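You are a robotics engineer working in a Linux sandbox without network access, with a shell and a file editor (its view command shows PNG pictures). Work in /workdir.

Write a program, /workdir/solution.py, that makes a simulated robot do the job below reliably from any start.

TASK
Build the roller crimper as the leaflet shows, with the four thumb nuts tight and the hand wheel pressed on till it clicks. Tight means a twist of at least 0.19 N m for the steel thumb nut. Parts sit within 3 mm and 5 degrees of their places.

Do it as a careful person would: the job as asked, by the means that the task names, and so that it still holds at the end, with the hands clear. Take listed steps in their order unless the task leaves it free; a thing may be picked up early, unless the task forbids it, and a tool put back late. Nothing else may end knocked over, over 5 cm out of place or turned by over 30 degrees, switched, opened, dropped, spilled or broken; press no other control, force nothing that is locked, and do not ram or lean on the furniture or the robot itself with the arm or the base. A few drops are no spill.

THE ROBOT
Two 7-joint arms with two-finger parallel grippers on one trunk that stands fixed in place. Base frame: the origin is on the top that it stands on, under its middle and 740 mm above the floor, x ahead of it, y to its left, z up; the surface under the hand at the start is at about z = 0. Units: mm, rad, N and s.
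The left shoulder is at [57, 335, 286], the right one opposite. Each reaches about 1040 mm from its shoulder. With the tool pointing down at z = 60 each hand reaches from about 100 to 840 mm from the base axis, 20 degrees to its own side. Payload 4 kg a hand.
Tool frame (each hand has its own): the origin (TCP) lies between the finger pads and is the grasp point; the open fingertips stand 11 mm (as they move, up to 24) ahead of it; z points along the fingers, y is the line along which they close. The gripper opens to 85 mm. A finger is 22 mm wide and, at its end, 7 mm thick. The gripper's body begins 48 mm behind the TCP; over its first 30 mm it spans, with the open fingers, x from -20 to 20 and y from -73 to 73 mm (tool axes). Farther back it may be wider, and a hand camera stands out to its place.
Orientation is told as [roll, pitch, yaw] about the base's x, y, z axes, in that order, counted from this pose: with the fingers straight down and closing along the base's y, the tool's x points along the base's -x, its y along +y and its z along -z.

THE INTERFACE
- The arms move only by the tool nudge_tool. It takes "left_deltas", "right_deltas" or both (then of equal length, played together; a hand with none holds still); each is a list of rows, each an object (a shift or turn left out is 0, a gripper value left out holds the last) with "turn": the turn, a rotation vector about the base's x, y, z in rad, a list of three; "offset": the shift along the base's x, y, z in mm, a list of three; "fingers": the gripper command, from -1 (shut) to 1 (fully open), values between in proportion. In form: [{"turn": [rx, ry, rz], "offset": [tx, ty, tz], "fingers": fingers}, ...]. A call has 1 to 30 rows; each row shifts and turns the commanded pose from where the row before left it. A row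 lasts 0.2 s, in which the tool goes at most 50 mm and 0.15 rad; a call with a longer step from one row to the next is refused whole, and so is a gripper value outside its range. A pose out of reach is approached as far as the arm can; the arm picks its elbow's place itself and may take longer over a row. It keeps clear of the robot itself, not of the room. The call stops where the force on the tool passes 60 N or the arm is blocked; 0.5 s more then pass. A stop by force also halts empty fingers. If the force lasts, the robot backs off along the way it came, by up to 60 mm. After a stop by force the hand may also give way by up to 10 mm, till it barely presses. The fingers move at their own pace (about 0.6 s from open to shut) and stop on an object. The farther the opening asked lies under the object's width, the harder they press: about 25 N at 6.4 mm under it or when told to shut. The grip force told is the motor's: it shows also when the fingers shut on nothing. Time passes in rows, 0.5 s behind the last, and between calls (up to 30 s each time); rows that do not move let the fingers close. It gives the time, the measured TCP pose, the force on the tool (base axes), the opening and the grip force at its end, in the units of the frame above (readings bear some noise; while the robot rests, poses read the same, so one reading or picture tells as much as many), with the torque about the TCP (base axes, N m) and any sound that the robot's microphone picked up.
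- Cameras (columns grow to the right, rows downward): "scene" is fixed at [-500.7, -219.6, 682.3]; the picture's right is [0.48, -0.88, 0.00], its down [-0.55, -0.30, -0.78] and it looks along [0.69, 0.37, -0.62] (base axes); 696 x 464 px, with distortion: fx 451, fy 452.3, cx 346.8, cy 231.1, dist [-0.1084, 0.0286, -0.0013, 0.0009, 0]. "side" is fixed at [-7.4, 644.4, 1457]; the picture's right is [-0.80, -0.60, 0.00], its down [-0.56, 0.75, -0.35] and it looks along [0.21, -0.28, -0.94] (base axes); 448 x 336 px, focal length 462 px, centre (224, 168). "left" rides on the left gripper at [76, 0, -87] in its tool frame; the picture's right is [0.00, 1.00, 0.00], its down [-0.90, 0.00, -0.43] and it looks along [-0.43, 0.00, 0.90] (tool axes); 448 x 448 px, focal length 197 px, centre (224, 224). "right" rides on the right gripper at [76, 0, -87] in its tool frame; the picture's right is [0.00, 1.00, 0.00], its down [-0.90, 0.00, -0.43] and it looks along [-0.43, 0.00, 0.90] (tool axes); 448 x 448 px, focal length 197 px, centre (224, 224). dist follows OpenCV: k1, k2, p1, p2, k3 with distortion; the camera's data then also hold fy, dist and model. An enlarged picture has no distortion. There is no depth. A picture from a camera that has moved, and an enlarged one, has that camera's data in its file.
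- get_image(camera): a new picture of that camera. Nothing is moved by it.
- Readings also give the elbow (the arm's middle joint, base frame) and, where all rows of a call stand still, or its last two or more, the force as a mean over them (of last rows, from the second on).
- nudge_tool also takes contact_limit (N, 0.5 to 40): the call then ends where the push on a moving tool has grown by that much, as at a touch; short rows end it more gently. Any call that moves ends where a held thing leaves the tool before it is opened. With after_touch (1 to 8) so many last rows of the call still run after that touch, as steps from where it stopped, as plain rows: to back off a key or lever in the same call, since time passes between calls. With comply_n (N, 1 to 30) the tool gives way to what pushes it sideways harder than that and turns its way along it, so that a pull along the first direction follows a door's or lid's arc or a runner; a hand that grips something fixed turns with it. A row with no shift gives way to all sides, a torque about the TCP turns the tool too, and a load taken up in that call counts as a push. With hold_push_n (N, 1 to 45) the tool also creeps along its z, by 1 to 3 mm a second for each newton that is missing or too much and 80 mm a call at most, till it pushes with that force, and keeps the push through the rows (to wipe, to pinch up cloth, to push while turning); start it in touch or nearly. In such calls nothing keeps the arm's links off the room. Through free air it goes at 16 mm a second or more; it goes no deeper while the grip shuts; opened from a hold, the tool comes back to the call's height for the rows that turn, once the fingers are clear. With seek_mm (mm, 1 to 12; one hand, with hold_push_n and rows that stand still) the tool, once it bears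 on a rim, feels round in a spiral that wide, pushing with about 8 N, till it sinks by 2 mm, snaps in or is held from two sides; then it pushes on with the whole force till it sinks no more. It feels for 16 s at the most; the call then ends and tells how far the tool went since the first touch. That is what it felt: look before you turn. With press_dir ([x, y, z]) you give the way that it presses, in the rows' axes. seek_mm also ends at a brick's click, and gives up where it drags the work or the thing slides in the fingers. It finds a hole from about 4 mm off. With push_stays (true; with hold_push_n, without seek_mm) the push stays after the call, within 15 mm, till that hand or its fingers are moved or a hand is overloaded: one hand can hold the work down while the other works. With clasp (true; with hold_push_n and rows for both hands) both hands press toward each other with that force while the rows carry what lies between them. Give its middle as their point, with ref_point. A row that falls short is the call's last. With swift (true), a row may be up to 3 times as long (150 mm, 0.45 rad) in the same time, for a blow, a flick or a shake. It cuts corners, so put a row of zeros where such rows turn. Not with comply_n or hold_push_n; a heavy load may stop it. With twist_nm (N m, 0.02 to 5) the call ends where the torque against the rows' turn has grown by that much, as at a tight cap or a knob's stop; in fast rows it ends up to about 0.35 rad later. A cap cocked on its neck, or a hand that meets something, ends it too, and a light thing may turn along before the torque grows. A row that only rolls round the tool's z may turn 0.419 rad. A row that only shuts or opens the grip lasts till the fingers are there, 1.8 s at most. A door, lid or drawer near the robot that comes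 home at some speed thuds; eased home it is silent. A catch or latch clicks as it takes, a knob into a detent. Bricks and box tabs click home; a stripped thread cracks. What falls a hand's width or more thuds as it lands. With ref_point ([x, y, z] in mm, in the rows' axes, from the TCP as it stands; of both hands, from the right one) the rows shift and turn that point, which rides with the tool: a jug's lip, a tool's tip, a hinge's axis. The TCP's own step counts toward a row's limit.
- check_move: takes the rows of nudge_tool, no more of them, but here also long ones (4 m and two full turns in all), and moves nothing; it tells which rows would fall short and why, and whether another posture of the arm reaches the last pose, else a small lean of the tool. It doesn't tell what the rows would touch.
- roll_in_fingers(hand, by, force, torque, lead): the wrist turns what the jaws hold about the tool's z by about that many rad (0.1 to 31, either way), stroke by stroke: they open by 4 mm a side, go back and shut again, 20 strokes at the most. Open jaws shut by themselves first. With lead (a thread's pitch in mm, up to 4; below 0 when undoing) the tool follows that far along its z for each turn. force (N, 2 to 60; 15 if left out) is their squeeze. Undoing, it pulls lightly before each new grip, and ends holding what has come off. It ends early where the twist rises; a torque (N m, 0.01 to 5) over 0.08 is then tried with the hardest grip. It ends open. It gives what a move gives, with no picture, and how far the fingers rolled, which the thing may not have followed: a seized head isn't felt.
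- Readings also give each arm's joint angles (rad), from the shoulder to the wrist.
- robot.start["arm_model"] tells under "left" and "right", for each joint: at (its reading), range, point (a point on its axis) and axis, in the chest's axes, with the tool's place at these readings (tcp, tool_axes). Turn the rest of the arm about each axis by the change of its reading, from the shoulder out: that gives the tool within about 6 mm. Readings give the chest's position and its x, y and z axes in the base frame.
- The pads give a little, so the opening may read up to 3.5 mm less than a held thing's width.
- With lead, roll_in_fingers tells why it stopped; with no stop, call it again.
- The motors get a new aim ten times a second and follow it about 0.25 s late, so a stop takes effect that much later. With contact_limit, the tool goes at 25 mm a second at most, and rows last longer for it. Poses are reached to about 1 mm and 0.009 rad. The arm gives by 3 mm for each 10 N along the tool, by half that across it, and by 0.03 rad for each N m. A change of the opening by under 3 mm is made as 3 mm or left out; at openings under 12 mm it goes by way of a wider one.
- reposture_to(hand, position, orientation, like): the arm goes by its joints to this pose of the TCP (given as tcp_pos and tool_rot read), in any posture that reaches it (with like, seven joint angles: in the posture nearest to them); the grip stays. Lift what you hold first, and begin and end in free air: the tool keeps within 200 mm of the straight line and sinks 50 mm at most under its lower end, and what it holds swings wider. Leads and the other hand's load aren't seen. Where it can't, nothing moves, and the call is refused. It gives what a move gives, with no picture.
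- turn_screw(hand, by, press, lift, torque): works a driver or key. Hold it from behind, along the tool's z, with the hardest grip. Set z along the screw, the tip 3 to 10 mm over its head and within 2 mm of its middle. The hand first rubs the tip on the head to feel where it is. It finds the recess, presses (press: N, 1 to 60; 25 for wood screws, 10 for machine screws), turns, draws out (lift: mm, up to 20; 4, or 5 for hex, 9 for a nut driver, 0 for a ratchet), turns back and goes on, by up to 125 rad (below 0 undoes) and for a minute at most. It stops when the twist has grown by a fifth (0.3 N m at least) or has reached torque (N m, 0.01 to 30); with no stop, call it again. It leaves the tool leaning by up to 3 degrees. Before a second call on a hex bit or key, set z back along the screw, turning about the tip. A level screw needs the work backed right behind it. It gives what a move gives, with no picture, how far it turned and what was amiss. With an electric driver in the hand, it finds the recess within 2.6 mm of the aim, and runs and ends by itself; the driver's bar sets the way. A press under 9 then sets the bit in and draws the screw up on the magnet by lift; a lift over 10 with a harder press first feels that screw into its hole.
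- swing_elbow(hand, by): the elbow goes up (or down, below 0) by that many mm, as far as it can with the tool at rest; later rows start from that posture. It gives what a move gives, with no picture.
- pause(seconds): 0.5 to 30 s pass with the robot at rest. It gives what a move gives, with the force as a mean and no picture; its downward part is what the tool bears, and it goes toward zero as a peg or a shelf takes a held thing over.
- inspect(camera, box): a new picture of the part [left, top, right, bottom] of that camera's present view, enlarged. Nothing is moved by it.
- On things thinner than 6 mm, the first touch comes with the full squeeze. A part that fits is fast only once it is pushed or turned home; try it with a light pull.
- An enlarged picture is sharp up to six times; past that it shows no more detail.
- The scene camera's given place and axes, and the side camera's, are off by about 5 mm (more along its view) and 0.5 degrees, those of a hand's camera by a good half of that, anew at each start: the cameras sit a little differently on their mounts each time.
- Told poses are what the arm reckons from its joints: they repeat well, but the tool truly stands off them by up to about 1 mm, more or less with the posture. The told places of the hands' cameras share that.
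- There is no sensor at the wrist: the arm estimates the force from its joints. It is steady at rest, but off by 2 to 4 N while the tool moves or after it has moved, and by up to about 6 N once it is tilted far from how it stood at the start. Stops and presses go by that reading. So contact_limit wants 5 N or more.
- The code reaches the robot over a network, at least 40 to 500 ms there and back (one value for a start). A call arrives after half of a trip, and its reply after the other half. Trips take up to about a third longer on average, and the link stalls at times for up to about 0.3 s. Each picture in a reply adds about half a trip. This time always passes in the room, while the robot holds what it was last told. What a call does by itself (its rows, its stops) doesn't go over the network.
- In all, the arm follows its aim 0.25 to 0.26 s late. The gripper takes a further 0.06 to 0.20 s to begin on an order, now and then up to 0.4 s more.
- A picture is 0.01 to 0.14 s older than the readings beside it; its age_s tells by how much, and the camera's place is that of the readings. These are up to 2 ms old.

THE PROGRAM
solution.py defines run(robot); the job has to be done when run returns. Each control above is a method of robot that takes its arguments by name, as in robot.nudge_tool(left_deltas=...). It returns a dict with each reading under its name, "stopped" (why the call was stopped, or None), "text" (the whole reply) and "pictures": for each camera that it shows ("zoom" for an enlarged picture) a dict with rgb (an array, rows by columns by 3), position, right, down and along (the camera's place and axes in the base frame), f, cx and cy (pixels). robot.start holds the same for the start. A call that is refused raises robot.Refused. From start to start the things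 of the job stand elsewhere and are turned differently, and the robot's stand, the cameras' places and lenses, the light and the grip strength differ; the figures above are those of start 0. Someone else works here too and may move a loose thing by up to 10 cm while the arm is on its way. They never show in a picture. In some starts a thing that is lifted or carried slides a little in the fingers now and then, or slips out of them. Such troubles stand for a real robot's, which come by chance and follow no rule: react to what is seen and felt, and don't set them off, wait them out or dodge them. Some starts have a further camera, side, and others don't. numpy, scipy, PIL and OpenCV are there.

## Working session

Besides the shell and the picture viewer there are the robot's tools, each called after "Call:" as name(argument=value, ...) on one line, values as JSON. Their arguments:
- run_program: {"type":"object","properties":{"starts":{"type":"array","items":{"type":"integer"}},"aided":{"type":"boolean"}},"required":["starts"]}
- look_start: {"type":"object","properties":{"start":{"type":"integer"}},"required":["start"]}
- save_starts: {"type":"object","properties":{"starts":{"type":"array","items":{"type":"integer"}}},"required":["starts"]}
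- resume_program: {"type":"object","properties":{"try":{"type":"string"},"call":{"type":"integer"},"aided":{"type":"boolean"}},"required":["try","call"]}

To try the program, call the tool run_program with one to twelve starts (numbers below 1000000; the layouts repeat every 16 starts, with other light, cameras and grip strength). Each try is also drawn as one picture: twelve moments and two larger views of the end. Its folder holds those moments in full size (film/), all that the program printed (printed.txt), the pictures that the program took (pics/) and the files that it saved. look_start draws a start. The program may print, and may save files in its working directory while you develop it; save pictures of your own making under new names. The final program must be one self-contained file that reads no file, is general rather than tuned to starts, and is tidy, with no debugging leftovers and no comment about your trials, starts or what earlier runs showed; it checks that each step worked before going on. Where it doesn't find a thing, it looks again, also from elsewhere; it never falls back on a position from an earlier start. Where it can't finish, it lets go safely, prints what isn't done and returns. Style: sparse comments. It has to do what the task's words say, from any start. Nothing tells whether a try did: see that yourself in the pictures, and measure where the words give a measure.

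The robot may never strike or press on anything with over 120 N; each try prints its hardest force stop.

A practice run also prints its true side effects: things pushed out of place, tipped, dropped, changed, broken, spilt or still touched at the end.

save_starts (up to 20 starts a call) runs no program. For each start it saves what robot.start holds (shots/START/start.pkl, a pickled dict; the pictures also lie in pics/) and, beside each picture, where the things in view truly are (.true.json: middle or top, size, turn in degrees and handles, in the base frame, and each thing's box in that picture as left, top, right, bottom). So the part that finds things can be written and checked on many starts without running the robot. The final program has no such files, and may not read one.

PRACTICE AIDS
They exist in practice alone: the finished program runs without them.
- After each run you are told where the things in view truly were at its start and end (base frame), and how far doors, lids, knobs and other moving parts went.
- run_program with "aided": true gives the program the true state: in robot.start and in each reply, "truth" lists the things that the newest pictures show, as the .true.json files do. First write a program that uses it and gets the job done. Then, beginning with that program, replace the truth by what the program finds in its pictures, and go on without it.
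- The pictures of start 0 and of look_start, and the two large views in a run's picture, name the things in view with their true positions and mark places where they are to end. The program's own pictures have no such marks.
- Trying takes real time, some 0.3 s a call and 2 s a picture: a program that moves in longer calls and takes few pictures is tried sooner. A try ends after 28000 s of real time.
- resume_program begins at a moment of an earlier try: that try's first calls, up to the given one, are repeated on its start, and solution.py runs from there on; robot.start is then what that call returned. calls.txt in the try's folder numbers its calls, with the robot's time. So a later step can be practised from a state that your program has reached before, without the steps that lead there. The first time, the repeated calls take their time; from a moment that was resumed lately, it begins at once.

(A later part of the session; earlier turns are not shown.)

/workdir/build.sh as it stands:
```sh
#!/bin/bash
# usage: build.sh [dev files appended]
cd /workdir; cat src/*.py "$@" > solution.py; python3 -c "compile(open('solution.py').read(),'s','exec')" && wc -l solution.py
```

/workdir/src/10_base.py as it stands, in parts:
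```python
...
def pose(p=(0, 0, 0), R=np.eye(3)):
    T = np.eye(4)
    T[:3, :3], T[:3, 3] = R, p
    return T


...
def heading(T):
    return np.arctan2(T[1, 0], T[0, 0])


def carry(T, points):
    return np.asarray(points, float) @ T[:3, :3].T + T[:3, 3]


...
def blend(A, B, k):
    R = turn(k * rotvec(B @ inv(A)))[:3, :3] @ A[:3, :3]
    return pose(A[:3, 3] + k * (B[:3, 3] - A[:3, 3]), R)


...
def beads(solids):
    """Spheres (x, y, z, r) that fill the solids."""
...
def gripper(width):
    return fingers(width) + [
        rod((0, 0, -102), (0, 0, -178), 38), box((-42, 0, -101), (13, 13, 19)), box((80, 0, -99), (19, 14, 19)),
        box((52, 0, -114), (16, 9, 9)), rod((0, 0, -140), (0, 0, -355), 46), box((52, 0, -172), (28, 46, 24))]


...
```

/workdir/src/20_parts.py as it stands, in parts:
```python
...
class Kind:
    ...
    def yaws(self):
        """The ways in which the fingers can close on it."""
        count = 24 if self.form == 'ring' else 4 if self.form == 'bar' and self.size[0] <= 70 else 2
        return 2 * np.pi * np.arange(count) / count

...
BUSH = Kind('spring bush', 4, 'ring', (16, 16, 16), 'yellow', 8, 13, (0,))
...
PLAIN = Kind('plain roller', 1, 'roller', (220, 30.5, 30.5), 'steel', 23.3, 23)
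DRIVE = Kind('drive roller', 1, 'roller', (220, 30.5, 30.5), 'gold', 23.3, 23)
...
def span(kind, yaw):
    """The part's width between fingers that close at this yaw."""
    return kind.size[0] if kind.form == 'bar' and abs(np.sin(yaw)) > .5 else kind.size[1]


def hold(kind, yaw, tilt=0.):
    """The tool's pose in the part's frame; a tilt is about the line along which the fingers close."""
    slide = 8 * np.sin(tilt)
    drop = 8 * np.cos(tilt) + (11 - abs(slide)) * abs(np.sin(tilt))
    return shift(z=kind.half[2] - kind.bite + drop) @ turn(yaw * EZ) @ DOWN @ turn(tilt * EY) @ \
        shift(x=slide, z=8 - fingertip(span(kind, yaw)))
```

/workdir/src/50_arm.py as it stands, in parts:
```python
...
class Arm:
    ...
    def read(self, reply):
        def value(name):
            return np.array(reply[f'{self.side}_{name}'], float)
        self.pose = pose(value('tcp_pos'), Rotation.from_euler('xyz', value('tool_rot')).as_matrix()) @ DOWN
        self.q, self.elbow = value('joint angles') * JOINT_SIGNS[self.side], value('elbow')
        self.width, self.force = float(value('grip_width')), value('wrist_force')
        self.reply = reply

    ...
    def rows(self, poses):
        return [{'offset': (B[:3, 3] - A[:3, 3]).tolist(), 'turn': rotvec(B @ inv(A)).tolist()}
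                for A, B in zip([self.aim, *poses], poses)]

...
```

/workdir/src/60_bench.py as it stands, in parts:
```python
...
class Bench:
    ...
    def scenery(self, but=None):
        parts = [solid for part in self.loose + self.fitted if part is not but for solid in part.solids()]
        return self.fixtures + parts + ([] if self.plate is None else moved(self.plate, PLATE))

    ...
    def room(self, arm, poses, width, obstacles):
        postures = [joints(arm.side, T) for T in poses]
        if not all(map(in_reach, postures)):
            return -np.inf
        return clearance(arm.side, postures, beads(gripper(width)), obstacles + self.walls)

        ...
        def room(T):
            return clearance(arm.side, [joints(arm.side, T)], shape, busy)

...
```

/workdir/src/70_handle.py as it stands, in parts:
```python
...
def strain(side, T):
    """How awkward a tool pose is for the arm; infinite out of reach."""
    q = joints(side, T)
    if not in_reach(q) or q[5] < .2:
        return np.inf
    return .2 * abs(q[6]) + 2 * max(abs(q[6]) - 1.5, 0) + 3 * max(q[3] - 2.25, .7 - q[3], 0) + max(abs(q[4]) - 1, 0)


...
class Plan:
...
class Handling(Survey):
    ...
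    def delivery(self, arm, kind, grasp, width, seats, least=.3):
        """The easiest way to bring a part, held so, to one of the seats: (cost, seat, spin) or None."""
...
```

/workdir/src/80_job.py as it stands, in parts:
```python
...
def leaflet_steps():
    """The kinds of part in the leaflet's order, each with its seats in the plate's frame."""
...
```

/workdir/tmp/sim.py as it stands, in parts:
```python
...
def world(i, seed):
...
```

```bash
cd /workdir && cat src/30_vision.py src/40_find.py
```

```text
# ---------------------------------------------------------------- pictures and outlines

def tints(rgb):
    """Redness, blueness and brightness, all as logarithms; colours that glare has bleached are restored."""
    r, g, b = np.moveaxis(np.log(rgb + 8), -1, 0)
    glare = ramp(rgb[..., 1], 195, 255) ** 2
    return np.stack([(1 + 2.2 * glare) * (r - g), (1 + 2.2 * glare) * (b - g), g + .4 * glare], -1)


def table_tint(pictures):
    t = np.vstack([tints(p['rgb'][::3, ::3].astype(np.float32)).reshape(-1, 3) for p in pictures])
    brown = (t[:, 0] > .11) & (t[:, 0] < .4) & (t[:, 1] > -.42) & (t[:, 1] < -.05) & (t[:, 2] > 4.1)
    return np.median(t[brown] if brown.sum() > 200 else t, 0)


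class View:
    """A picture with its camera; blind lists the solids that are known to stand in the way."""

    def __init__(self, picture, table, mount=np.eye(4), blind=()):
        self.rgb = np.asarray(picture['rgb'], np.float32)
        axes = np.column_stack([picture['right'], picture['down'], picture['along']])
        self.told = pose(picture['position'], Rotation.from_matrix(axes).as_matrix())
        self.pose = self.told @ mount
        self.f = picture['f']
        self.centre = np.array([picture['cx'], picture['cy']]) - .5
        self.bulge = picture.get('dist', (0, 0))[:2]
        self.size = np.array(self.rgb.shape[1::-1])
        self.table, self.blind = table, list(blind)

    @property
    def eye(self):
        return self.pose[:3, 3]

    def project(self, points, camera=None):
        T = self.pose if camera is None else camera
        d = (points - T[:3, 3]) @ T[:3, :3]
        xy = d[..., :2] / np.maximum(d[..., 2:], 1e-2)
        if self.bulge[0]:
            r = np.minimum((xy ** 2).sum(-1, keepdims=True), 2)
            xy = xy * (1 + self.bulge[0] * r + self.bulge[1] * r * r)
        return self.centre + self.f * xy

    def on_level(self, uv, z):
        d = np.concatenate([(uv - self.centre) / self.f, np.ones_like(uv[..., :1])], -1) @ self.pose[:3, :3].T
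        return self.eye + d * (z - self.eye[2]) / np.minimum(d[..., 2:], -1e-3)

    def scale(self, point):
        """Pixels to the millimetre at this point."""
        return self.f / max((point - self.eye) @ self.pose[:3, 2], 1)

    def sees(self, points, grow=.5):
        uv = self.project(points)
        return ((uv > 2) & (uv < self.size - 3)).all(-1) & ~hidden(self.blind, self.eye, points, grow)

    def sample(self, image, uv):
        flat = np.clip(uv, -9, 9999).astype(np.float32).reshape(-1, 2)
        rows = np.pad(flat, ((0, -len(flat) % 256), (0, 0))).reshape(-1, 256, 2)
        out = cv2.remap(image, rows, None, cv2.INTER_LINEAR, borderMode=cv2.BORDER_REPLICATE)
        return out.reshape(-1, *image.shape[2:])[:len(flat)].reshape(*uv.shape[:-1], *image.shape[2:])

    @cached_property
    def colours(self):
        """For each colour, how much each pixel has of it, from 0 to 1."""
        tint = tints(cv2.GaussianBlur(self.rgb, (0, 0), .8)) - self.table.astype(np.float32)
        a, b, light = np.moveaxis(tint, -1, 0)
        table = ramp(np.abs(a), .1, .06) * ramp(np.abs(b), .15, .1)
        weight, lit = (cv2.blur(cv2.blur(m, (91, 91)), (61, 61)) for m in (table, table * light))
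        light = light - lit / (weight + .02)
        grey = ramp(-a, .06, .13) * ramp(a, -.4, -.32) * ramp(b, -.14, -.04)
        warm = ramp(a, -.35, -.27) * ramp(a, .3, .2)
        return {'table': table, 'green': ramp(-a, .28, .36) * ramp(np.abs(b - .04), .24, .16),
                'red': ramp(a, .18, .36), 'blue': ramp(-a, .25, .4) * ramp(b, .25, .4),
                'yellow': ramp(-b, .14, .32) * warm, 'gold': ramp(-b, .1, .3) * warm,
                'wood': ramp(-b, .05, .13) * ramp(-b, .75, .55) * warm,
                'mark': ramp(-b, .1, .25) * ramp(light, .1, .3),
                'steel': grey, 'white': grey * ramp(light, -.35, .15),
                'black': np.maximum(grey * ramp(light, .35, .1), ramp(-light, .7, 1) * ramp(a, .15, .07))}

    @cached_property
    def clear(self):
        """One for each pixel that shows none of the blind solids."""
        mask = np.zeros(self.size[::-1], np.uint8)
        for solid in self.blind:
            points = hull_points(solid, 3)
            depth = (points - self.eye) @ self.pose[:3, 2] - 5
            cuts = [a + (b - a) * da / (da - db) for a, da in zip(points, depth) if da > 0
                    for b, db in zip(points[depth < 0], depth[depth < 0])]
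            if (depth > 0).any():
                uv = self.project(np.vstack([points[depth > 0], *cuts]))
                cv2.fillConvexPoly(mask, cv2.convexHull(uv.astype(np.int32)), 1)
        mask[[0, -1]] = mask[:, [0, -1]] = 1
        return 1 - mask.astype(np.float32)

    def shows(self, name, points, unseen=0.):
        """The colour's share at points on the table."""
        return self.sample(unseen + (self.colours[name] - unseen) * self.clear, self.project(points))


class Outline:
    """Points along edges. tone is the colour step expected from their left to their right, if any."""

    def __init__(self):
        self.pieces = []

    def add(self, points, tangents, tone=(0, 0, 0), weight=1., keep=True):
        n = len(points)
        rows = np.c_[points, np.broadcast_to(tangents, (n, 3)), np.tile(tone, (n, 1)), np.full(n, weight)]
        self.pieces.append(rows[np.broadcast_to(keep, n)])

    def line(self, a, b, step, trim=1.5, **options):
        a, b = np.array(a, float), np.array(b, float)
        length = norm(b - a)
        k = np.linspace(trim, length - trim, max(int(length / step), 2))[:, None]
        self.add(a + k * unit(b - a), unit(b - a), **options)

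    def ring(self, centre, axis, radius, count, facing=None, **options):
        """A circle, anticlockwise about axis; with facing, only the side that is turned toward that eye."""
        u = unit(np.cross(axis, EY))
        angles = np.arange(count)[:, None] * 2 * np.pi / count
        out = np.cos(angles) * u + np.sin(angles) * np.cross(axis, u)
        points = centre + radius * out
        keep = True if facing is None else (unit(facing - points) * out).sum(1) > .15
        self.add(points, np.cross(axis, out), keep=keep, **options)

    def flanks(self, a, b, radius, eye, step, **options):
        """The two lines that bound a cylinder as seen from eye."""
        a, b = np.array(a, float), np.array(b, float)
        axis = unit(b - a)
        toward = eye - a - axis * (axis @ (eye - a))
        if norm(toward) > 1.5 * radius:
            k = radius / norm(toward)
            for s in (-1, 1):
                out = radius * (k * unit(toward) + s * np.sqrt(1 - k * k) * np.cross(axis, unit(toward)))
                self.line(a + out, b + out, step, **options)

    def placed(self, T, view):
        """Points, tangents, tones and weights of what the view can see with the model at T."""
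        rows = np.vstack(self.pieces)
        rows = rows[view.sees(carry(T, rows[:, :3]))]
        return rows[:, :3], rows[:, 3:6], rows[:, 6:9], rows[:, 9]


BRIGHTER = (.58, .58, .58)


def plate_outline(eye):
    out = Outline()
    corners = np.array([(-144.6, -74.7), (144.6, -74.7), (144.6, 74.7), (-144.6, 74.7)])
    for a, b in zip(corners, np.roll(corners, -1, 0)):
        a, b = np.r_[a, PLATE_TOP], np.r_[b, PLATE_TOP]
        if (eye - a) @ np.cross(unit(b - a), EZ) < 5:
            out.line(a, b, 5, 3, tone=(.7, -.7, 0))
    for x in (-30, 0, 30):
        corners = np.array([(x - 9.25, -70.1, PLATE_TOP), (x + 9.25, -70.1, PLATE_TOP), (x, -47.5, PLATE_TOP)])
        for a, b in zip(corners, np.roll(corners, -1, 0)):
            out.line(a, b, 3, 3, tone=(-.85, -.5, 0), weight=1.01)
    for x, y in PINS:
        out.ring(np.array([x, y, PIN_TOP]), EZ, 3.05, 10, tone=(-.9, -.2, -.4), weight=.5)
    return out


def part_outline(kind, eye):
    out, half = Outline(), kind.half
    if kind.form == 'bar':
        for along, (j, k) in enumerate([(1, 2), (0, 2), (0, 1)]):
            for sj, sk in itertools.product((-1, 1), repeat=2):
                a = -half.copy()
                a[j], a[k] = sj * half[j], sk * half[k]
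                b = a + 2 * half * np.eye(3)[along]
                sight = unit(eye - (a + b) / 2)
                low, high = sorted([sj * sight[j], sk * sight[k]])
                if high > 0 and not 0 < low < .1:
                    out.line(a, b, max(kind.size[along] / 30, 2), weight=1. if low <= 0 else .7)
    elif kind.form == 'ring':
        ends = np.array([-3 if kind is NUT else -half[2], half[2]])[:, None] * EZ
        for end, side in zip(ends, (-1, 1)):
            face = side * (eye - end)[2] > .1 * norm(eye)
            out.ring(end, EZ, half[0], 40, None if face else eye, weight=1. if face else .4)
        out.flanks(*ends, half[0], eye, 2, weight=.4)
    elif kind is WHEEL:
        x, radius = half[:2]
        out.flanks((1 - x) * EX, (x - 1) * EX, radius, eye, 1.5)
        for side in (-1, 1):
            face = side * eye[0] > x + .1 * norm(eye)
            out.ring(side * x * EX, EX, radius - 1.1, 60, None if face else eye)
            if face:
                out.ring(side * x * EX, EX, 12 if side > 0 else 6.1, 24, weight=1.5)
    else:
        for a, b, radius in kind.sections():
            out.flanks(a * EX, b * EX, radius, eye, max((b - a) / 40, 2))
            for x, s in ((a, -1), (b, 1)):
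                if radius > 5 or abs(x) in (136, STUB_END):
                    out.ring(x * EX, EX, radius, int(2 * radius) + 12, None if s * (eye[0] - x) > 10 else eye)
    side = 1 if eye[2] > 0 else -1
    if abs(eye[2]) > half[2] + .2 * norm(eye):
        for x in kind.holes:
            out.ring(np.array([x, 0, side * kind.half[2]]), side * EZ, kind.bore, 20, tone=BRIGHTER, weight=1.5)
    return out


def normals(view, points, tangents, camera=None):
    uv = view.project(points, camera)
    t = unit(view.project(points + .05 * tangents, camera) - uv)
    return uv, np.stack([-t[..., 1], t[..., 0]], -1)


def steps_across(view, uv, n, tones, reach):
    """Where the picture has an edge near each point: offset along n in pixels, and its strength."""
    s = np.arange(-np.ceil(reach) - 3, np.ceil(reach) + 3.1, .5)
    across = uv[:, None] + s[:, None] * n[:, None]
    along = (n[:, ::-1] * [1, -1])[:, None]
    strip = sum(view.sample(view.rgb, across + k * along) for k in (-1.3, 0, 1.3)) / 3
    step, s = strip[:, 4:] - strip[:, :-4], s[2:-2]
    strength = np.where(tones.any(1)[:, None], np.einsum('nsc,nc->ns', step, tones), norm(step, axis=2))
    best = (strength * (1 - .6 * (s / (reach + 2)) ** 2))[:, 4:-4].argmax(1) + 4
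    near = np.take_along_axis(strength, best[:, None] + np.arange(-4, 5), 1)
    share = np.maximum(near - .5 * near[:, 4:5], 0) + 1e-9
    peaked = near[:, 4] >= .9 * near.max(1)
    return s[best] + share @ np.arange(-2, 2.1, .5) / share.sum(1), near[:, 4] * peaked


def edge_equations(view, outline, place, x, reach, free=None):
    """Normal equations that draw an outline onto the picture's edges; place(x) is (model, camera)."""
    T, camera = place(x)
    points, tangents, tones, weights = outline(carry(inv(T), camera[:3, 3])).placed(T, view)
    if len(points) < 8:
        return np.zeros((len(x), len(x))), np.zeros(len(x)), np.zeros(0), weights[:0]
    uv, n = normals(view, carry(T, points), tangents @ T[:3, :3].T, camera)
    offset, strength = steps_across(view, uv, n, tones, reach)
    J = np.zeros((len(uv), len(x)))
    for j in range(len(x)) if free is None else free:
        T, camera = place(x + 1e-4 * np.eye(len(x))[j])
        J[:, j] = ((view.project(carry(T, points), camera) - uv) * n).sum(1) / 1e-4
    trust = ramp(strength, 3, 14)
    w = weights * trust / (1 + (offset / (.3 * reach + .15)) ** 2) ** 1.5 / .6 ** 2
    return J.T @ (w[:, None] * J), J.T @ (w * offset), ramp(strength, 4, 8) * (np.abs(offset) < 1.5), weights


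def fit(views, outline, T, spread, reach):
    """Refines a pose in its own frame, held back by spread; also gives the share of edges that were met."""
    x, stiffness = np.zeros(6), np.diag(1 / np.array(spread, float) ** 2)
    for k in (1, 1, .7, .5, .3, .2, .1, .1, 0, 0):
        A, b, met, weights = stiffness.copy(), -stiffness @ x, [], []
        for view in views:
            pixels = max(k * reach * view.scale(T[:3, 3]), 1.5)
            a, c, m, w = edge_equations(view, outline, lambda y: (T @ twist(y), view.pose), x, pixels)
            A, b, met, weights = A + a, b + c, np.r_[met, m], np.r_[weights, w]
        x += np.linalg.solve(A, b)
    return T @ twist(x), met @ weights / max(weights.sum(), 25)


def sweep(view, outline, poses, offsets, step):
    """Tries the outline at each pose plus each offset; gives the best (agreement, pose)."""
    smooth = cv2.GaussianBlur(view.rgb, (0, 0), 1.2)
    gx, gy = (cv2.Sobel(smooth, -1, *order) / 8 for order in ((1, 0), (0, 1)))
    grain = np.dstack([(gx * gx - gy * gy).sum(2), 2 * (gx * gy).sum(2)]) / \
        ((gx * gx + gy * gy).sum(2, keepdims=True) + 8)
    grain = cv2.GaussianBlur(grain, (0, 0), .45 * step * view.scale(poses[0][:3, 3]))
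    found = [(0, poses[0])]
    for T in poses:
        points, tangents, _, weights = outline(carry(inv(T), view.eye)).placed(T, view)
        if len(points) >= 8:
            points = carry(T, points)
            nx, ny = normals(view, points, tangents @ T[:3, :3].T)[1].T
            expected = np.c_[nx * nx - ny * ny, 2 * nx * ny] * weights[:, None] / max(weights.sum(), 25)
            scores = (view.sample(grain, view.project(points + offsets[:, None])) * expected).sum((1, 2))
            found.append((scores.max(), shift(*offsets[scores.argmax()]) @ T))
    return max(found, key=lambda item: item[0])


# ---------------------------------------------------------------- finding things

def find_plate(views):
    """The plate's rough pose from any pictures, or None."""
    cell, xs, ys = 4, np.arange(-200, 900, 4), np.arange(-700, 700, 4)
    points = np.c_[grid(xs, ys), np.full(len(xs) * len(ys), PLATE_TOP)]
    green = sum(v.shows('green', points) for v in views)
    brown = sum(v.shows('table', points) for v in views)
    evidence = ((green - brown) / np.maximum(green + brown, 1)).reshape(len(xs), -1).astype(np.float32)
    offsets = grid(*[np.arange(-190, 191, cell)] * 2)
    best = (0, None)
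    for yaw in np.radians(np.arange(0, 180, 2)):
        beyond = (np.abs(offsets @ turn(yaw * EZ)[:2, :2]) - [145, 75]).max(1)
        kernel = (beyond < 0) / (beyond < 0).sum() - ((beyond > 0) & (beyond < 24)) / 3000
        score = cv2.matchTemplate(evidence, kernel.reshape(96, 96).astype(np.float32), cv2.TM_CCORR)
        i, j = np.unravel_index(score.argmax(), score.shape)
        if score[i, j] > best[0]:
            best = score[i, j], shift(xs[i] + 190, ys[j] + 190) @ turn(yaw * EZ)
    if best[0] < .6:
        return None
    marks = grid(np.arange(-46, 47, 2), np.arange(-74, -40, 2), [PLATE_TOP])
    options = [best[1], best[1] @ turn(np.pi * EZ)]
    yellow = [sum(v.shows('mark', carry(T, marks)).mean() for v in views) for T in options]
    return options[np.argmax(yellow)] if max(yellow) > max(.05, 2 * min(yellow)) else None


def calibrate(views, plate):
    """Fits the plate and the camera's place on its mount to several views of one hand."""
    x = np.zeros(9 + 6 * len(views))
    spread = np.r_[15, 15, .08, [3] * 3, [.007] * 3, np.tile([.35] * 3 + [.001] * 3, len(views))]
    stiffness = np.diag(1 / spread ** 2)
    for reach in (6, 6, 4, 3, 2, 1, .6, 0, 0):
        A, b, shares = stiffness.copy(), -stiffness @ x, []
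        for i, view in enumerate(views):
            own = slice(9 + 6 * i, 15 + 6 * i)
            a, c, met, weights = edge_equations(
                view, plate_outline,
                lambda y: (plate @ shift(y[0], y[1]) @ turn(y[2] * EZ), view.told @ twist(y[3:9] + y[own])),
                x, max(reach * view.scale(plate[:3, 3]), 1.5), [*range(9), *range(own.start, own.stop)])
            A, b = A + a, b + c
            shares.append(met @ weights / max(weights.sum(), 60))
        x += np.linalg.solve(A, b)
    return plate @ shift(x[0], x[1]) @ turn(x[2] * EZ), twist(x[3:9]), np.median(shares)


def find_leaflet(views, plate):
    """Pose of the middle of the leaflet's lower edge, or None."""
    w = LEAFLET_SIZE[0] / 2
    up = np.array([0, np.cos(LEAFLET_SLOPE), np.sin(LEAFLET_SLOPE)])
    along, rise = np.linspace(6 - w, w - 6, 21), np.linspace(8, 100, 8)
    paper = np.array([x * EX + 7 * up for x in along] + [s * (w - 6) * EX + r * up for s in (-1, 1) for r in rise])
    around = np.array([(x, -7, 0) for x in along] + [s * (w + 7) * EX + r * up for s in (-1, 1) for r in rise])

    def scores(options):
        total, seen = 0, 1e-3
        for view in views:
            inner, outer = (np.vstack([carry(T, p) for T in options]) for p in (paper, around))
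            both = view.sees(inner) & view.sees(outer)
            step = view.sample(view.colours['white'], view.project(inner)) - \
                view.sample(view.colours['white'], view.project(outer))
            total = total + (step * both).reshape(len(options), -1).sum(1)
            seen = seen + both.reshape(len(options), -1).sum(1)
        return total / np.maximum(seen, 30)

    best = plate @ shift(y=190)
    for x, y, yaw in ((np.arange(-100, 101, 12), np.arange(-80, 81, 7), np.arange(-.12, .13, .04)),
                      (np.arange(-15, 16, 3), np.arange(-8, 9, 2), np.arange(-.03, .04, .01))):
        options = [best @ shift(a, b) @ turn(c * EZ) for a, b, c in grid(x, y, yaw)]
        found = scores(options)
        best = options[found.argmax()]
    return best if found.max() > .3 else None


def leaflet_solids(T):
    w, h = LEAFLET_SIZE
    return moved(T @ turn(LEAFLET_SLOPE * EX), [box((0, h / 2, -100), (w / 2 + 3, h / 2 + 3, 104))])


def find_table(views, plate):
    """The table's least and greatest x and y in the plate's frame."""
    steps = np.arange(-1000, 1001, 10)
    points = carry(plate, grid(steps, steps, [0]))
    brown = sum(view.shows('table', points) > .5 for view in views).reshape(len(steps), -1) > 0
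    seen = sum(view.sample(view.clear, view.project(points)) for view in views).reshape(len(steps), -1) > 0
    edges = []
    for on, known, across in ((brown, seen, np.abs(steps) < 300), (brown.T, seen.T, np.abs(steps) < 550)):
        off = steps[(on[:, across].sum(1) < .25 * known[:, across].sum(1)) & (known[:, across].mean(1) > .2)]
        edges.append([max(off[off < -300], default=-700), min(off[off > 300], default=700)])
    return np.array(edges, float).T


def matches(view, kind, near, reach, least=.4):
    """Places within reach of near where the part's silhouette fits its colour, as (score, pose)."""
    cell = np.interp(max(kind.size), [16, 70, 220], [1, 1.6, 2.5])
    lean = norm((view.eye - near)[:2]) / (view.eye[2] - near[2])
    n = int((norm(kind.half[:2]) + kind.half[2] * min(lean, 2) * 1.3 + 8) / cell)
    m = n + int(reach / cell)
    points = near + cell * grid(np.arange(-m, m + 1), np.arange(-m, m + 1), [0])
    evidence = view.shows(kind.colour, points, .35).reshape(2 * m + 1, -1)
    yaws = [0] if kind.form == 'ring' else np.arange(0, np.pi, np.pi / (60 if kind.size[0] > 100 else 30))
    corners, scores = hull_points(kind.solids()[0]), []
    blur = int(2 * max(4, 2.5 / view.scale(near)) / cell) | 1
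    for yaw in yaws:
        rays = carry(pose(near) @ turn(yaw * EZ), corners) - view.eye
        flat = (view.eye + rays * (near[2] - view.eye[2]) / rays[:, 2:] - near)[:, 1::-1] / cell + n
        inside = np.zeros((2 * n + 1, 2 * n + 1), np.uint8)
        cv2.fillConvexPoly(inside, cv2.convexHull(np.round(16 * flat).astype(np.int32)), 1, shift=4)
        band = cv2.dilate(inside, np.ones((blur + 2, blur + 2), np.uint8)) - cv2.dilate(inside, None)
        inside = cv2.erode(inside, None)
        kernel = inside / max(inside.sum(), 1) - band / max(band.sum(), 1)
        scores.append(cv2.matchTemplate(evidence, kernel.astype(np.float32), cv2.TM_CCORR))
    best, which = np.max(scores, 0), np.argmax(scores, 0)
    peaks = (best > least) & (best == cv2.dilate(best, np.ones((int(24 / cell) | 1,) * 2, np.uint8)))
    return sorted(((float(best[i, j]), pose(near + cell * np.array([i + n - m, j + n - m, 0])) @
                    turn(yaws[which[i, j]] * EZ)) for i, j in np.argwhere(peaks)), key=lambda found: -found[0])


def sightings(view, kind, allowed):
    """Every place where the view seems to show this kind of part; allowed tells which points may hold one."""
    mask = (view.colours[kind.colour] * view.clear > .5).astype(np.uint8)
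    uv = np.argwhere(mask)[:, ::-1]
    points = view.on_level(uv, kind.rest)
    wrong = ~allowed(points)
    mask[uv[wrong, 1], uv[wrong, 0]] = 0
    count, labels = cv2.connectedComponents(cv2.morphologyEx(mask, cv2.MORPH_CLOSE, np.ones((3, 3), np.uint8)))
    found = []
    for label in range(1, count):
        blob = points[(labels[uv[:, 1], uv[:, 0]] == label) & ~wrong]
        if len(blob) < 12:
            continue
        extent, middle = np.ptp(blob, axis=0).max(), (blob.min(0) + blob.max(0)) / 2
        area = len(blob) / view.scale(middle) ** 2 / (kind.size[0] * kind.size[1])
        if area > .25 and .4 * max(kind.size) < extent < 2 * max(kind.size) + 90:
            found += matches(view, kind, middle, 10 + abs(extent - kind.size[0]) / 2)
    return found


def pointing(view, kind, T):
    """Above zero if the drive roller's stub, or the wheel's red face, is at the +x end of this pose."""
    if kind is WHEEL:
        side = np.sign(carry(inv(T), view.eye)[0])
        face = carry(T, grid([side * kind.half[0]], np.arange(-9, 10, 2), np.arange(-9, 10, 2)))
        return side * (view.shows('red', face).mean() - .15)
    ends = [carry(T, s * grid(np.arange(139, 153), np.arange(-3, 4), [0])) for s in (1, -1)]
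    return view.shows('table', ends[1], .5).mean() - view.shows('table', ends[0], .5).mean()
```

```bash
cd /workdir && cat tmp/sim.py tmp/dbg.py tmp/x5.py tmp/x6.py tmp/ed.py tmp/lib.py tmp/v2.py; ls runs shots; ls tmp
```

```text
"""offline kinematic stand-in: python3 tmp/sim.py SEED start..."""
exec(open('/workdir/tmp/lib.py').read())
import os, io, contextlib
def tell(*a): pass
def trace(*a): pass
def mark(*a): pass
class Fake:
    Refused = ValueError
    def __init__(s, i):
        s.start = start(i); s.T = {}; s.w = {k: 85. for k in SHOULDERS}; s.t = 0; s.worst = {}; s.job = None; s.bad = []
        for k in SHOULDERS: s.T[k] = Arm(s, k).pose
    def reply(s):
        r = dict(stopped=None, text='', time_s=s.t)
        for k, T in s.T.items():
            q = joints(k, T); q = np.zeros(7) if q is None else q
            r.update({k+'_tcp_pos': T[:3,3], k+'_tool_rot': Rotation.from_matrix((T@DOWN)[:3,:3]).as_euler('xyz'), k+'_joint angles': q*JOINT_SIGNS[k], k+'_elbow': chain(k,q)[0], k+'_grip_width': s.w[k], k+'_wrist_force': [0,0,0]})
        return r
    def reposture_to(s, hand, position, orientation, like):
        s.T[hand] = pose(position, Rotation.from_euler('xyz', orientation).as_matrix()) @ DOWN; return s.reply()
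    def nudge_tool(s, left_deltas=None, right_deltas=None, **o):
        k = 'left' if left_deltas else 'right'; j = s.job; arm = j.arms[k == 'right']; qs = []
        for r in left_deltas or right_deltas:
            assert norm(r['offset']) <= 50 and norm(r['turn']) <= .15
            s.T[k] = pose(s.T[k][:3,3] + r['offset'], turn(r['turn'])[:3,:3] @ s.T[k][:3,:3]); s.t += .2
            if 'fingers' in r:
                s.w[k] = (r['fingers'] + 1) * 42.5
                if s.w[k] == 0:
                    p = min(j.loose, key=lambda p: gap(p.pose, s.T[k])[0]); s.w[k] = p.kind.size[0] if p.kind.form == 'bar' and abs(p.pose[:3,0] @ s.T[k][:3,1]) > .5 else p.kind.size[1]
            q = joints(k, s.T[k])
            if j.perches.get('right') is None: continue
            if not in_reach(q): s.bad.append(('reach', k, s.T[k][:3,3].round().tolist()))
            else: qs.append(q)
        if qs:
            for name, obs in (('other', j.other(arm).solids()), ('fix', j.fixtures[:11] + j.walls)):
                c = clearance(k, qs, beads(gripper(s.w[k])), obs); s.worst[name] = min(s.worst.get(name, 999), round(c))
        return s.reply()
class SimJob(Job):
    def measure(s, arm, part): return True
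    def in_hand(s, arm): return True
    def confirm(s, arm, part): return True
    def sight_plate(s, arm): return s.plate
    def search(s, *a, **k): pass
    def insert(s, arm, target, height): arm.line(target @ inv(arm.grasp))
    def press_on(s, arm, target): arm.line(target @ inv(arm.grasp))
    def tighten(s, arm, target): arm.part = None; arm.grip(35); arm.line(facing(arm.side, arm.pose[:3,3], -1.3)); arm.line(facing(arm.side, arm.pose[:3,3], 1.4))
def world(i, seed):
    r = Fake(i); b = r.job = SimJob(r); f = f'/workdir/tmp/cache{i}.pkl'
    views = b.get_bearings()
    if not os.path.exists(f):
        for v in views: b.note(v)
        pickle.dump([(p.kind.name, p.pose, p.score) for p in b.loose], open(f, 'wb'))
    seen = [Part(KN[n], T, c) for n, T, c in pickle.load(open(f, 'rb'))]
    b.loose = true_parts(i); rng = np.random.default_rng(seed); b.plan_lookouts()
    for p in b.loose:
        if p.kind is DRIVE: p.pose = p.pose @ turn(np.pi * EZ * (p.pose[:3,0] @ b.plate[:3,0] < 0))
    def free(p): return b.open_table(p.pose[None,:3,3])[0] and (distance(b.scenery(but=p), beads(p.solids())[:,:3]) - beads(p.solids())[:,3]).min() > 14 and max(norm(p.pose[:2,3]),0) < 800
    for p in sorted(seen, key=lambda p: -p.score):
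        if p.score > .5 and sum(q.kind is p.kind for q in b.loose) < p.kind.count and free(p): b.loose.append(p)
    for kind in KINDS:
        while sum(q.kind is kind for q in b.loose) < kind.count:
            p = Part(kind, b.plate @ shift(rng.uniform(-100, 520), rng.uniform(-330, 150), kind.rest) @ turn(rng.uniform(0, 6.3) * EZ))
            if free(p): b.loose.append(p)
    if seed:
        for p in b.loose:
            old = p.pose
            for _ in range(20):
                a = rng.uniform(0, 6.3); p.pose = shift(*rng.uniform(20, 100) * np.array([np.cos(a), np.sin(a)])) @ old @ turn(rng.normal(0, .5) * EZ)
                if free(p) and rng.random() < .5: break
                p.pose = old
    return r, b
if __name__ == '__main__':
  for i in map(int, sys.argv[2:]):
    t0 = time.time(); r, b = world(i, int(sys.argv[1])); out = io.StringIO(); res = 'ok'
    with contextlib.redirect_stdout(out):
        try: b.build(leaflet_steps())
        except Trouble as e: res = 'FAIL ' + str(e)
    lines = out.getvalue().split('\n')
    print(i, res, 'time', round(time.time() - t0), 'robot', round(r.t), r.worst, r.bad[:2], 'relays', sum('pass on' in l for l in lines), 'tilts', [l.split()[-3] for l in lines if l.startswith('plan') and l.split()[-3] != '0.0'], flush=True)
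    shown = set()
    for a, l in zip(lines, lines[1:]):
        if 'Trying' in l and l not in shown: shown.add(l); print('     ', a, '|', l)


import pickle, time
np.set_printoptions(suppress=True, precision=2, linewidth=170)
LOG = []
def tell(arm, tag):
    r = arm.reply
    print('  ', tag, r['time_s'], 'err', (arm.pose[:3,3]-arm.aim[:3,3]).round(1), (1000*rotvec(arm.pose@inv(arm.aim))).round(), 'z', arm.pose[2,3], 'F', arm.force, 'w', arm.width, (r['stopped'] or '')[:110], [l for l in r['text'].split('\n') if not l.startswith(('left', 'right', 'chest', 'time', 'stopped'))] or '')
def trace(b, tag, v, kind, T, *info):
    print('  ', tag, len(LOG), *[np.round(i, 2) if not isinstance(i, (str, list)) else i for i in info])
    png = None if LOG and getattr(v, 'logged', None) is not None else cv2.imencode('.png', v.rgb.astype(np.uint8))[1].tobytes()
    if png: v.logged = len(LOG)
    LOG.append(dict(tag=tag, kind=kind and kind.name, T=T, info=info, png=png, src=v.logged, view=dict(told=v.told, pose=v.pose, f=v.f, centre=v.centre, bulge=v.bulge, size=v.size, table=v.table, blind=list(v.blind))))
def dump(b):
    pickle.dump(LOG, open('log.pkl', 'wb'))
def state(b):
    return dict(plate=b.plate, edges=b.edges, fixtures=list(b.fixtures), walls=b.walls, perches=b.perches, tints=b.tints,
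        arms=[(a.mount, a.part and a.part.kind.name, a.grasp, a.span, a.aim) for a in b.arms],
        loose=[(p.kind.name, p.pose, p.score) for p in b.loose], fitted=[(p.kind.name, p.pose, p.score) for p in b.fitted])
def restore(b, s):
    K = {k.name: k for k in KINDS}
    b.plate, b.edges, b.fixtures, b.walls, b.tints = s['plate'], s['edges'], s['fixtures'], s['walls'], s['tints']
    b.loose, b.fitted = ([Part(K[n], T, c) for n, T, c in s[key]] for key in ('loose', 'fitted'))
    for a, (m, n, g, w, aim) in zip(b.arms, s['arms']):
        a.mount, a.part, a.grasp, a.span, a.aim = m, n and Part(K[n], np.eye(4)), g, w, aim
    b.perches = s['perches']; b.plan_lookouts()
class Counted:
    def __init__(self, robot, n=0): self.robot, self.n, self.start, self.Refused = robot, n, robot.start, robot.Refused
    def __getattr__(self, name):
        def call(**k):
            self.n += 1
            return getattr(self.robot, name)(**k)
        return call
STATES = {}
def mark(b, tag):
    STATES[b.robot.n] = state(b); pickle.dump(STATES, open('states.pkl', 'wb')); print('##', tag, 'call', b.robot.n, 't', max(a.reply['time_s'] for a in b.arms))
def run(robot):
    b = Job(Counted(robot))
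    try:
        b.prepare()
        b.build(leaflet_steps())
    finally:
        dump(b)
def run(robot):
    b = Job(Counted(robot, CALL)); restore(b, STATE)
    try:
        b.build([(kind, [s for s in seats if not any(p.kind is kind and gap(p.pose, b.plate @ s)[0] < 5 for p in b.fitted)]) for kind, seats in leaflet_steps()])
    finally:
        dump(b)
def sub(path, *pairs):
    path='/workdir/'+path; s=open(path).read()
    for a,b in pairs:
        assert a in s,(path,a)
        s=s.replace(a,b)
    open(path,'w').write(s)
def between(path,a,b,new):
    path='/workdir/'+path; s=open(path).read(); i=s.index(a); j=len(s) if b is None else s.index(b,i)
    open(path,'w').write(s[:i]+new+s[j:])
import sys,time,glob; sys.path.insert(0,'/workdir/tmp')
from dev import *
exec(''.join(open(f).read() for f in sorted(glob.glob('/workdir/src/*.py'))))
np.set_printoptions(suppress=True,precision=2,linewidth=170)
def start(i): return pickle.load(open(f'/workdir/shots/{i}/start.pkl','rb'))
def truth(i):
    d={}
    for f in glob.glob(f'/workdir/shots/{i}/pics/*.true.json'):
        for t in json.load(open(f))['things']: d[(t['name'],tuple(t['centre']))]=t
    return list(d.values())
KN={k.name:k for k in KINDS}
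def logview(e,mount=None):
    return View(e,e['tint'],e['mount'] if mount is None else mount,moved(e['tcp'],fingers(e['width'])))
def overlay(v,items,k=2,gamma=.7):
    im=cv2.resize((255*(np.clip(v.rgb,0,255)/255)**gamma).astype(np.uint8),None,fx=k,fy=k,interpolation=cv2.INTER_CUBIC)
    for outline,T,col in items:
        p=outline(carry(inv(T),v.eye)).placed(T,v)[0]
        for u in v.project(carry(T,p)): cv2.circle(im,tuple(np.round(((u+.5)*k-.5)*8).astype(int)),8,col,-1,cv2.LINE_AA,3)
    return im
def ol(kind): return lambda eye: part_outline(kind,eye)
class R: pass
def mkview(e):
    v=View.__new__(View); v.__dict__.update(e); v.rgb=v.rgb.astype(np.float32); v.maps={}; return v
def true_parts(i):
    r=R(); r.start={'truth':truth(i)}; g=dict(globals()); exec(open('/workdir/tmp/x0.py').read(),g); return g['truth_parts'](r)
def survey(path):
    i=int(path.split('start')[1]); r=R(); r.start=start(i); b=Survey(r)
    b.plate,b.edges,b.fixtures,log=pickle.load(open(path+'/views.pkl','rb'))
    return i,b,[mkview(e) for e in log]
def boxes(im,v,parts,k=1,col=(255,0,255)):
    for p in parts:
        if v.sees(p.pose[None,:3,3])[0]:
            u=(v.project(hull_points(p.solids()[0]))*k).astype(np.int32); cv2.polylines(im,[cv2.convexHull(u)],True,col,1)
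            cv2.putText(im,p.kind.name.split()[0][:3]+'%.2f'%p.score,tuple(map(int,u.max(0))),0,.35,(0,0,255))
    return im
def getlog(path):
    L=pickle.load(open(path+'/log.pkl','rb'))
    for e in L:
        e['v']=mkview(dict(e['view'],rgb=cv2.imdecode(np.frombuffer(L[e['src']]['png'],np.uint8),1)))
    return L
def label(im,t): cv2.putText(im,t,(4,14),0,.45,(255,0,255),1); return im
def cmap(v,c): return np.repeat((255*v.colours[c]*(.5+.5*v.clear))[...,None],3,2).astype(np.uint8)
# usage: v2.py k cols run:idx ...
exec(open('/workdir/tmp/lib.py').read())
ims=[]; k=float(sys.argv[1]); C={}
for a in sys.argv[3:]:
    r,i=a.split(':'); L=C.setdefault(r,None) or getlog(glob.glob(f'/workdir/runs/{r}')[0]); C[r]=L; e=L[int(i)]
    ims.append(label(overlay(e['v'],[(KN[e['kind']].outline if e['kind'] else plate_outline,e['T'],(0,255,0))] if e['T'] is not None else [],k,.85),f"{a} {e['tag']}"))
show(ims,int(sys.argv[2]))
runs:
002_start1
003_start1
004_start1
005_start1
006_start5
008_start2
009_start2
010_start0
010_start3
011_start2
012_start2
013_start2
014_start2
015_start2
016_start2
017_start2
018_start2
019_start2
020_start0
020_start1
020_start3
020_start8
021_start1
022_start1

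shots:
0
1
10
11
12
13
14
15
16
17
18
19
2
20
21
22
23
24
25
26
27
28
29
3
30
31
32
33
34
35
4
5
6
7
8
9
_state.py
a.png
b.png
ba.py
c.png
cache0.pkl
cache1.pkl
cache10.pkl
cache11.pkl
cache12.pkl
cache13.pkl
cache14.pkl
cache15.pkl
cache2.pkl
cache3.pkl
cache4.pkl
cache5.pkl
cache6.pkl
cache7.pkl
cache8.pkl
cache9.pkl
dbg.py
dev.py
devbot.py
ed.py
g.py
kin.py
lay.py
lib.py
m.py
mont.py
s1.txt
s2.txt
scene0.png
scene1.png
scene2.png
scene3.png
side0.png
side1.png
sim.py
t1.py
t2.py
t3.py
t4.py
t5.py
t6.py
t7.py
t8.py
v.py
v2.py
vis0.py
x0.py
x1.py
x2.py
x3.py
x4.py
x5.py
x6.py
x7.py
```

View /workdir/start0/pics/000_scene.png

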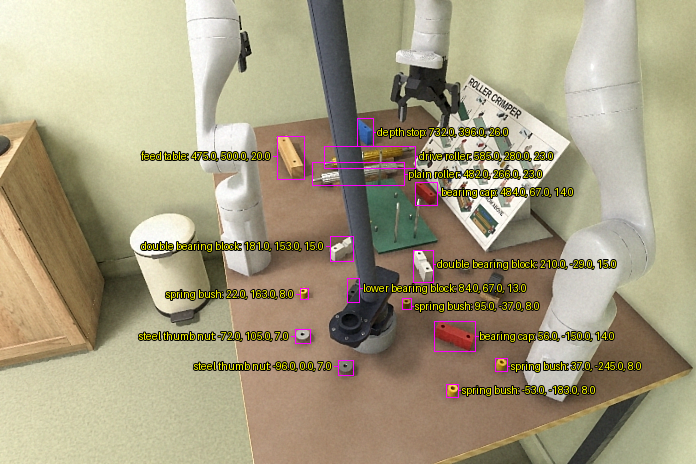

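```bash
cd /workdir && ./build.sh tmp/dbg.py tmp/x5.py && cat > tmp/p1.py <<'EOF'
exec(open('/workdir/tmp/sim.py').read().split("if __name__")[0])
def why(b, part, seats):
    kind = part.kind; others = b.scenery(but=part); rows = []
    for arm, yaw, tilt in itertools.product(b.arms, kind.yaws(), (0, .2, -.2, .4, -.4, .6, -.6, .8, -.8)):
        plan = Plan(0, arm, part, hold(kind, yaw, tilt), span(kind, yaw))
        s1, s2 = strain(arm.side, plan.tool), strain(arm.side, plan.hover)
        if s1 + s2 == np.inf: continue
        poses = [blend(plan.tool, plan.hover, k) for k in (0, .2, .5, 1)]
        r1 = b.room(arm, poses, plan.span, b.fixtures); r2 = b.room(arm, poses, plan.span + 8, others)
        sp = beads(gripper(plan.span + 8)); z = (carry(plan.tool, sp[:, :3])[:, 2] - sp[:, 3]).min()
        d = b.delivery(arm, kind, plan.grasp, plan.span, seats)
        rows.append((min(r1 - 8, r2), arm.side, round(yaw, 2), tilt, round(s1, 1), round(r1), round(r2), round(z, 1), bool(d)))
    for r in sorted(rows, reverse=True)[:8]: print('   ', r[1:])
for i, kind in ((7, PLAIN), (12, DRIVE), (3, BUSH), (8, BUSH)):
    r, b = world(i, 0); seats = dict(leaflet_steps())[kind]
    for p in b.loose:
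        if p.kind is kind:
            pl = b.plan(p, seats); print(i, kind.name, p.pose[:3, 3].round(), round(np.degrees(heading(p.pose))), 'plate', round(np.degrees(heading(b.plate))), pl and pl.cost)
            if not pl: why(b, p, seats)
EOF
python3 tmp/p1.py
```

```text
1533 solution.py
7 plain roller [309. 393.  23.] 0 plate -90 None
    ('left', np.float64(3.14), -0.2, np.float64(0.1), 52, 1, np.float64(17.0), True)
    ('left', np.float64(3.14), -0.6, np.float64(0.0), 47, -7, np.float64(17.6), True)
    ('left', np.float64(3.14), -0.4, np.float64(0.0), 49, -8, np.float64(17.4), True)
    ('left', np.float64(3.14), -0.8, np.float64(0.0), -13, -13, np.float64(17.6), False)
12 drive roller [358. 405.  23.] 180 plate -90 3.155702804835342
3 spring bush [291. -79.   8.] 105 plate -90 0.010314814311071252
3 spring bush [245. -69.   8.] -33 plate -90 0.010683578661874396
3 spring bush [  60. -260.    8.] -76 plate -90 None
    ('left', np.float64(0.0), -0.4, np.float64(2.1), 6, 6, np.float64(4.4), True)
    ('left', np.float64(5.76), -0.4, np.float64(1.9), 6, 6, np.float64(4.4), True)
    ('right', np.float64(5.76), -0.8, np.float64(0.3), 5, 5, np.float64(4.7), False)
    ('left', np.float64(0.26), -0.4, np.float64(1.1), 4, 3, np.float64(4.4), True)
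    ('left', np.float64(5.5), -0.4, np.float64(1.0), 4, 2, np.float64(4.4), True)
    ('left', np.float64(5.24), -0.4, np.float64(0.5), 3, 1, np.float64(4.4), True)
    ('left', np.float64(0.52), -0.4, np.float64(0.6), 3, 1, np.float64(4.4), True)
    ('right', np.float64(5.5), -0.8, np.float64(0.4), 3, 2, np.float64(4.7), False)
3 spring bush [ 460. -164.    8.] 16 plate -90 0.026289208307996373
8 spring bush [ 388. -345.    8.] -14 plate -94 None
    ('right', np.float64(4.97), 0.2, np.float64(2.0), 9, 9, np.float64(4.0), True)
    ('right', np.float64(1.83), -0.2, np.float64(0.2), 9, 9, np.float64(4.0), True)
    ('right', np.float64(1.57), -0.8, np.float64(0.0), 9, 11, np.float64(4.7), False)
    ('right', np.float64(4.71), 0.2, np.float64(1.8), 9, 10, np.float64(4.0), True)
    ('right', np.float64(1.57), -0.2, np.float64(0.3), 9, 10, np.float64(4.0), True)
    ('right', np.float64(1.57), -0.6, np.float64(0.1), 8, 11, np.float64(4.7), True)
    ('right', np.float64(1.57), -0.4, np.float64(0.1), 8, 10, np.float64(4.4), True)
    ('right', np.float64(4.71), 0.4, np.float64(2.8), 8, 10, np.float64(4.4), True)
8 spring bush [  97. -534.    8.] -24 plate -94 1.7522718716047847
8 spring bush [ -66. -371.    8.] -91 plate -94 3.7817698640383295
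8 spring bush [ 358. -427.    8.] 16 plate -94 0.16052881765030236
```

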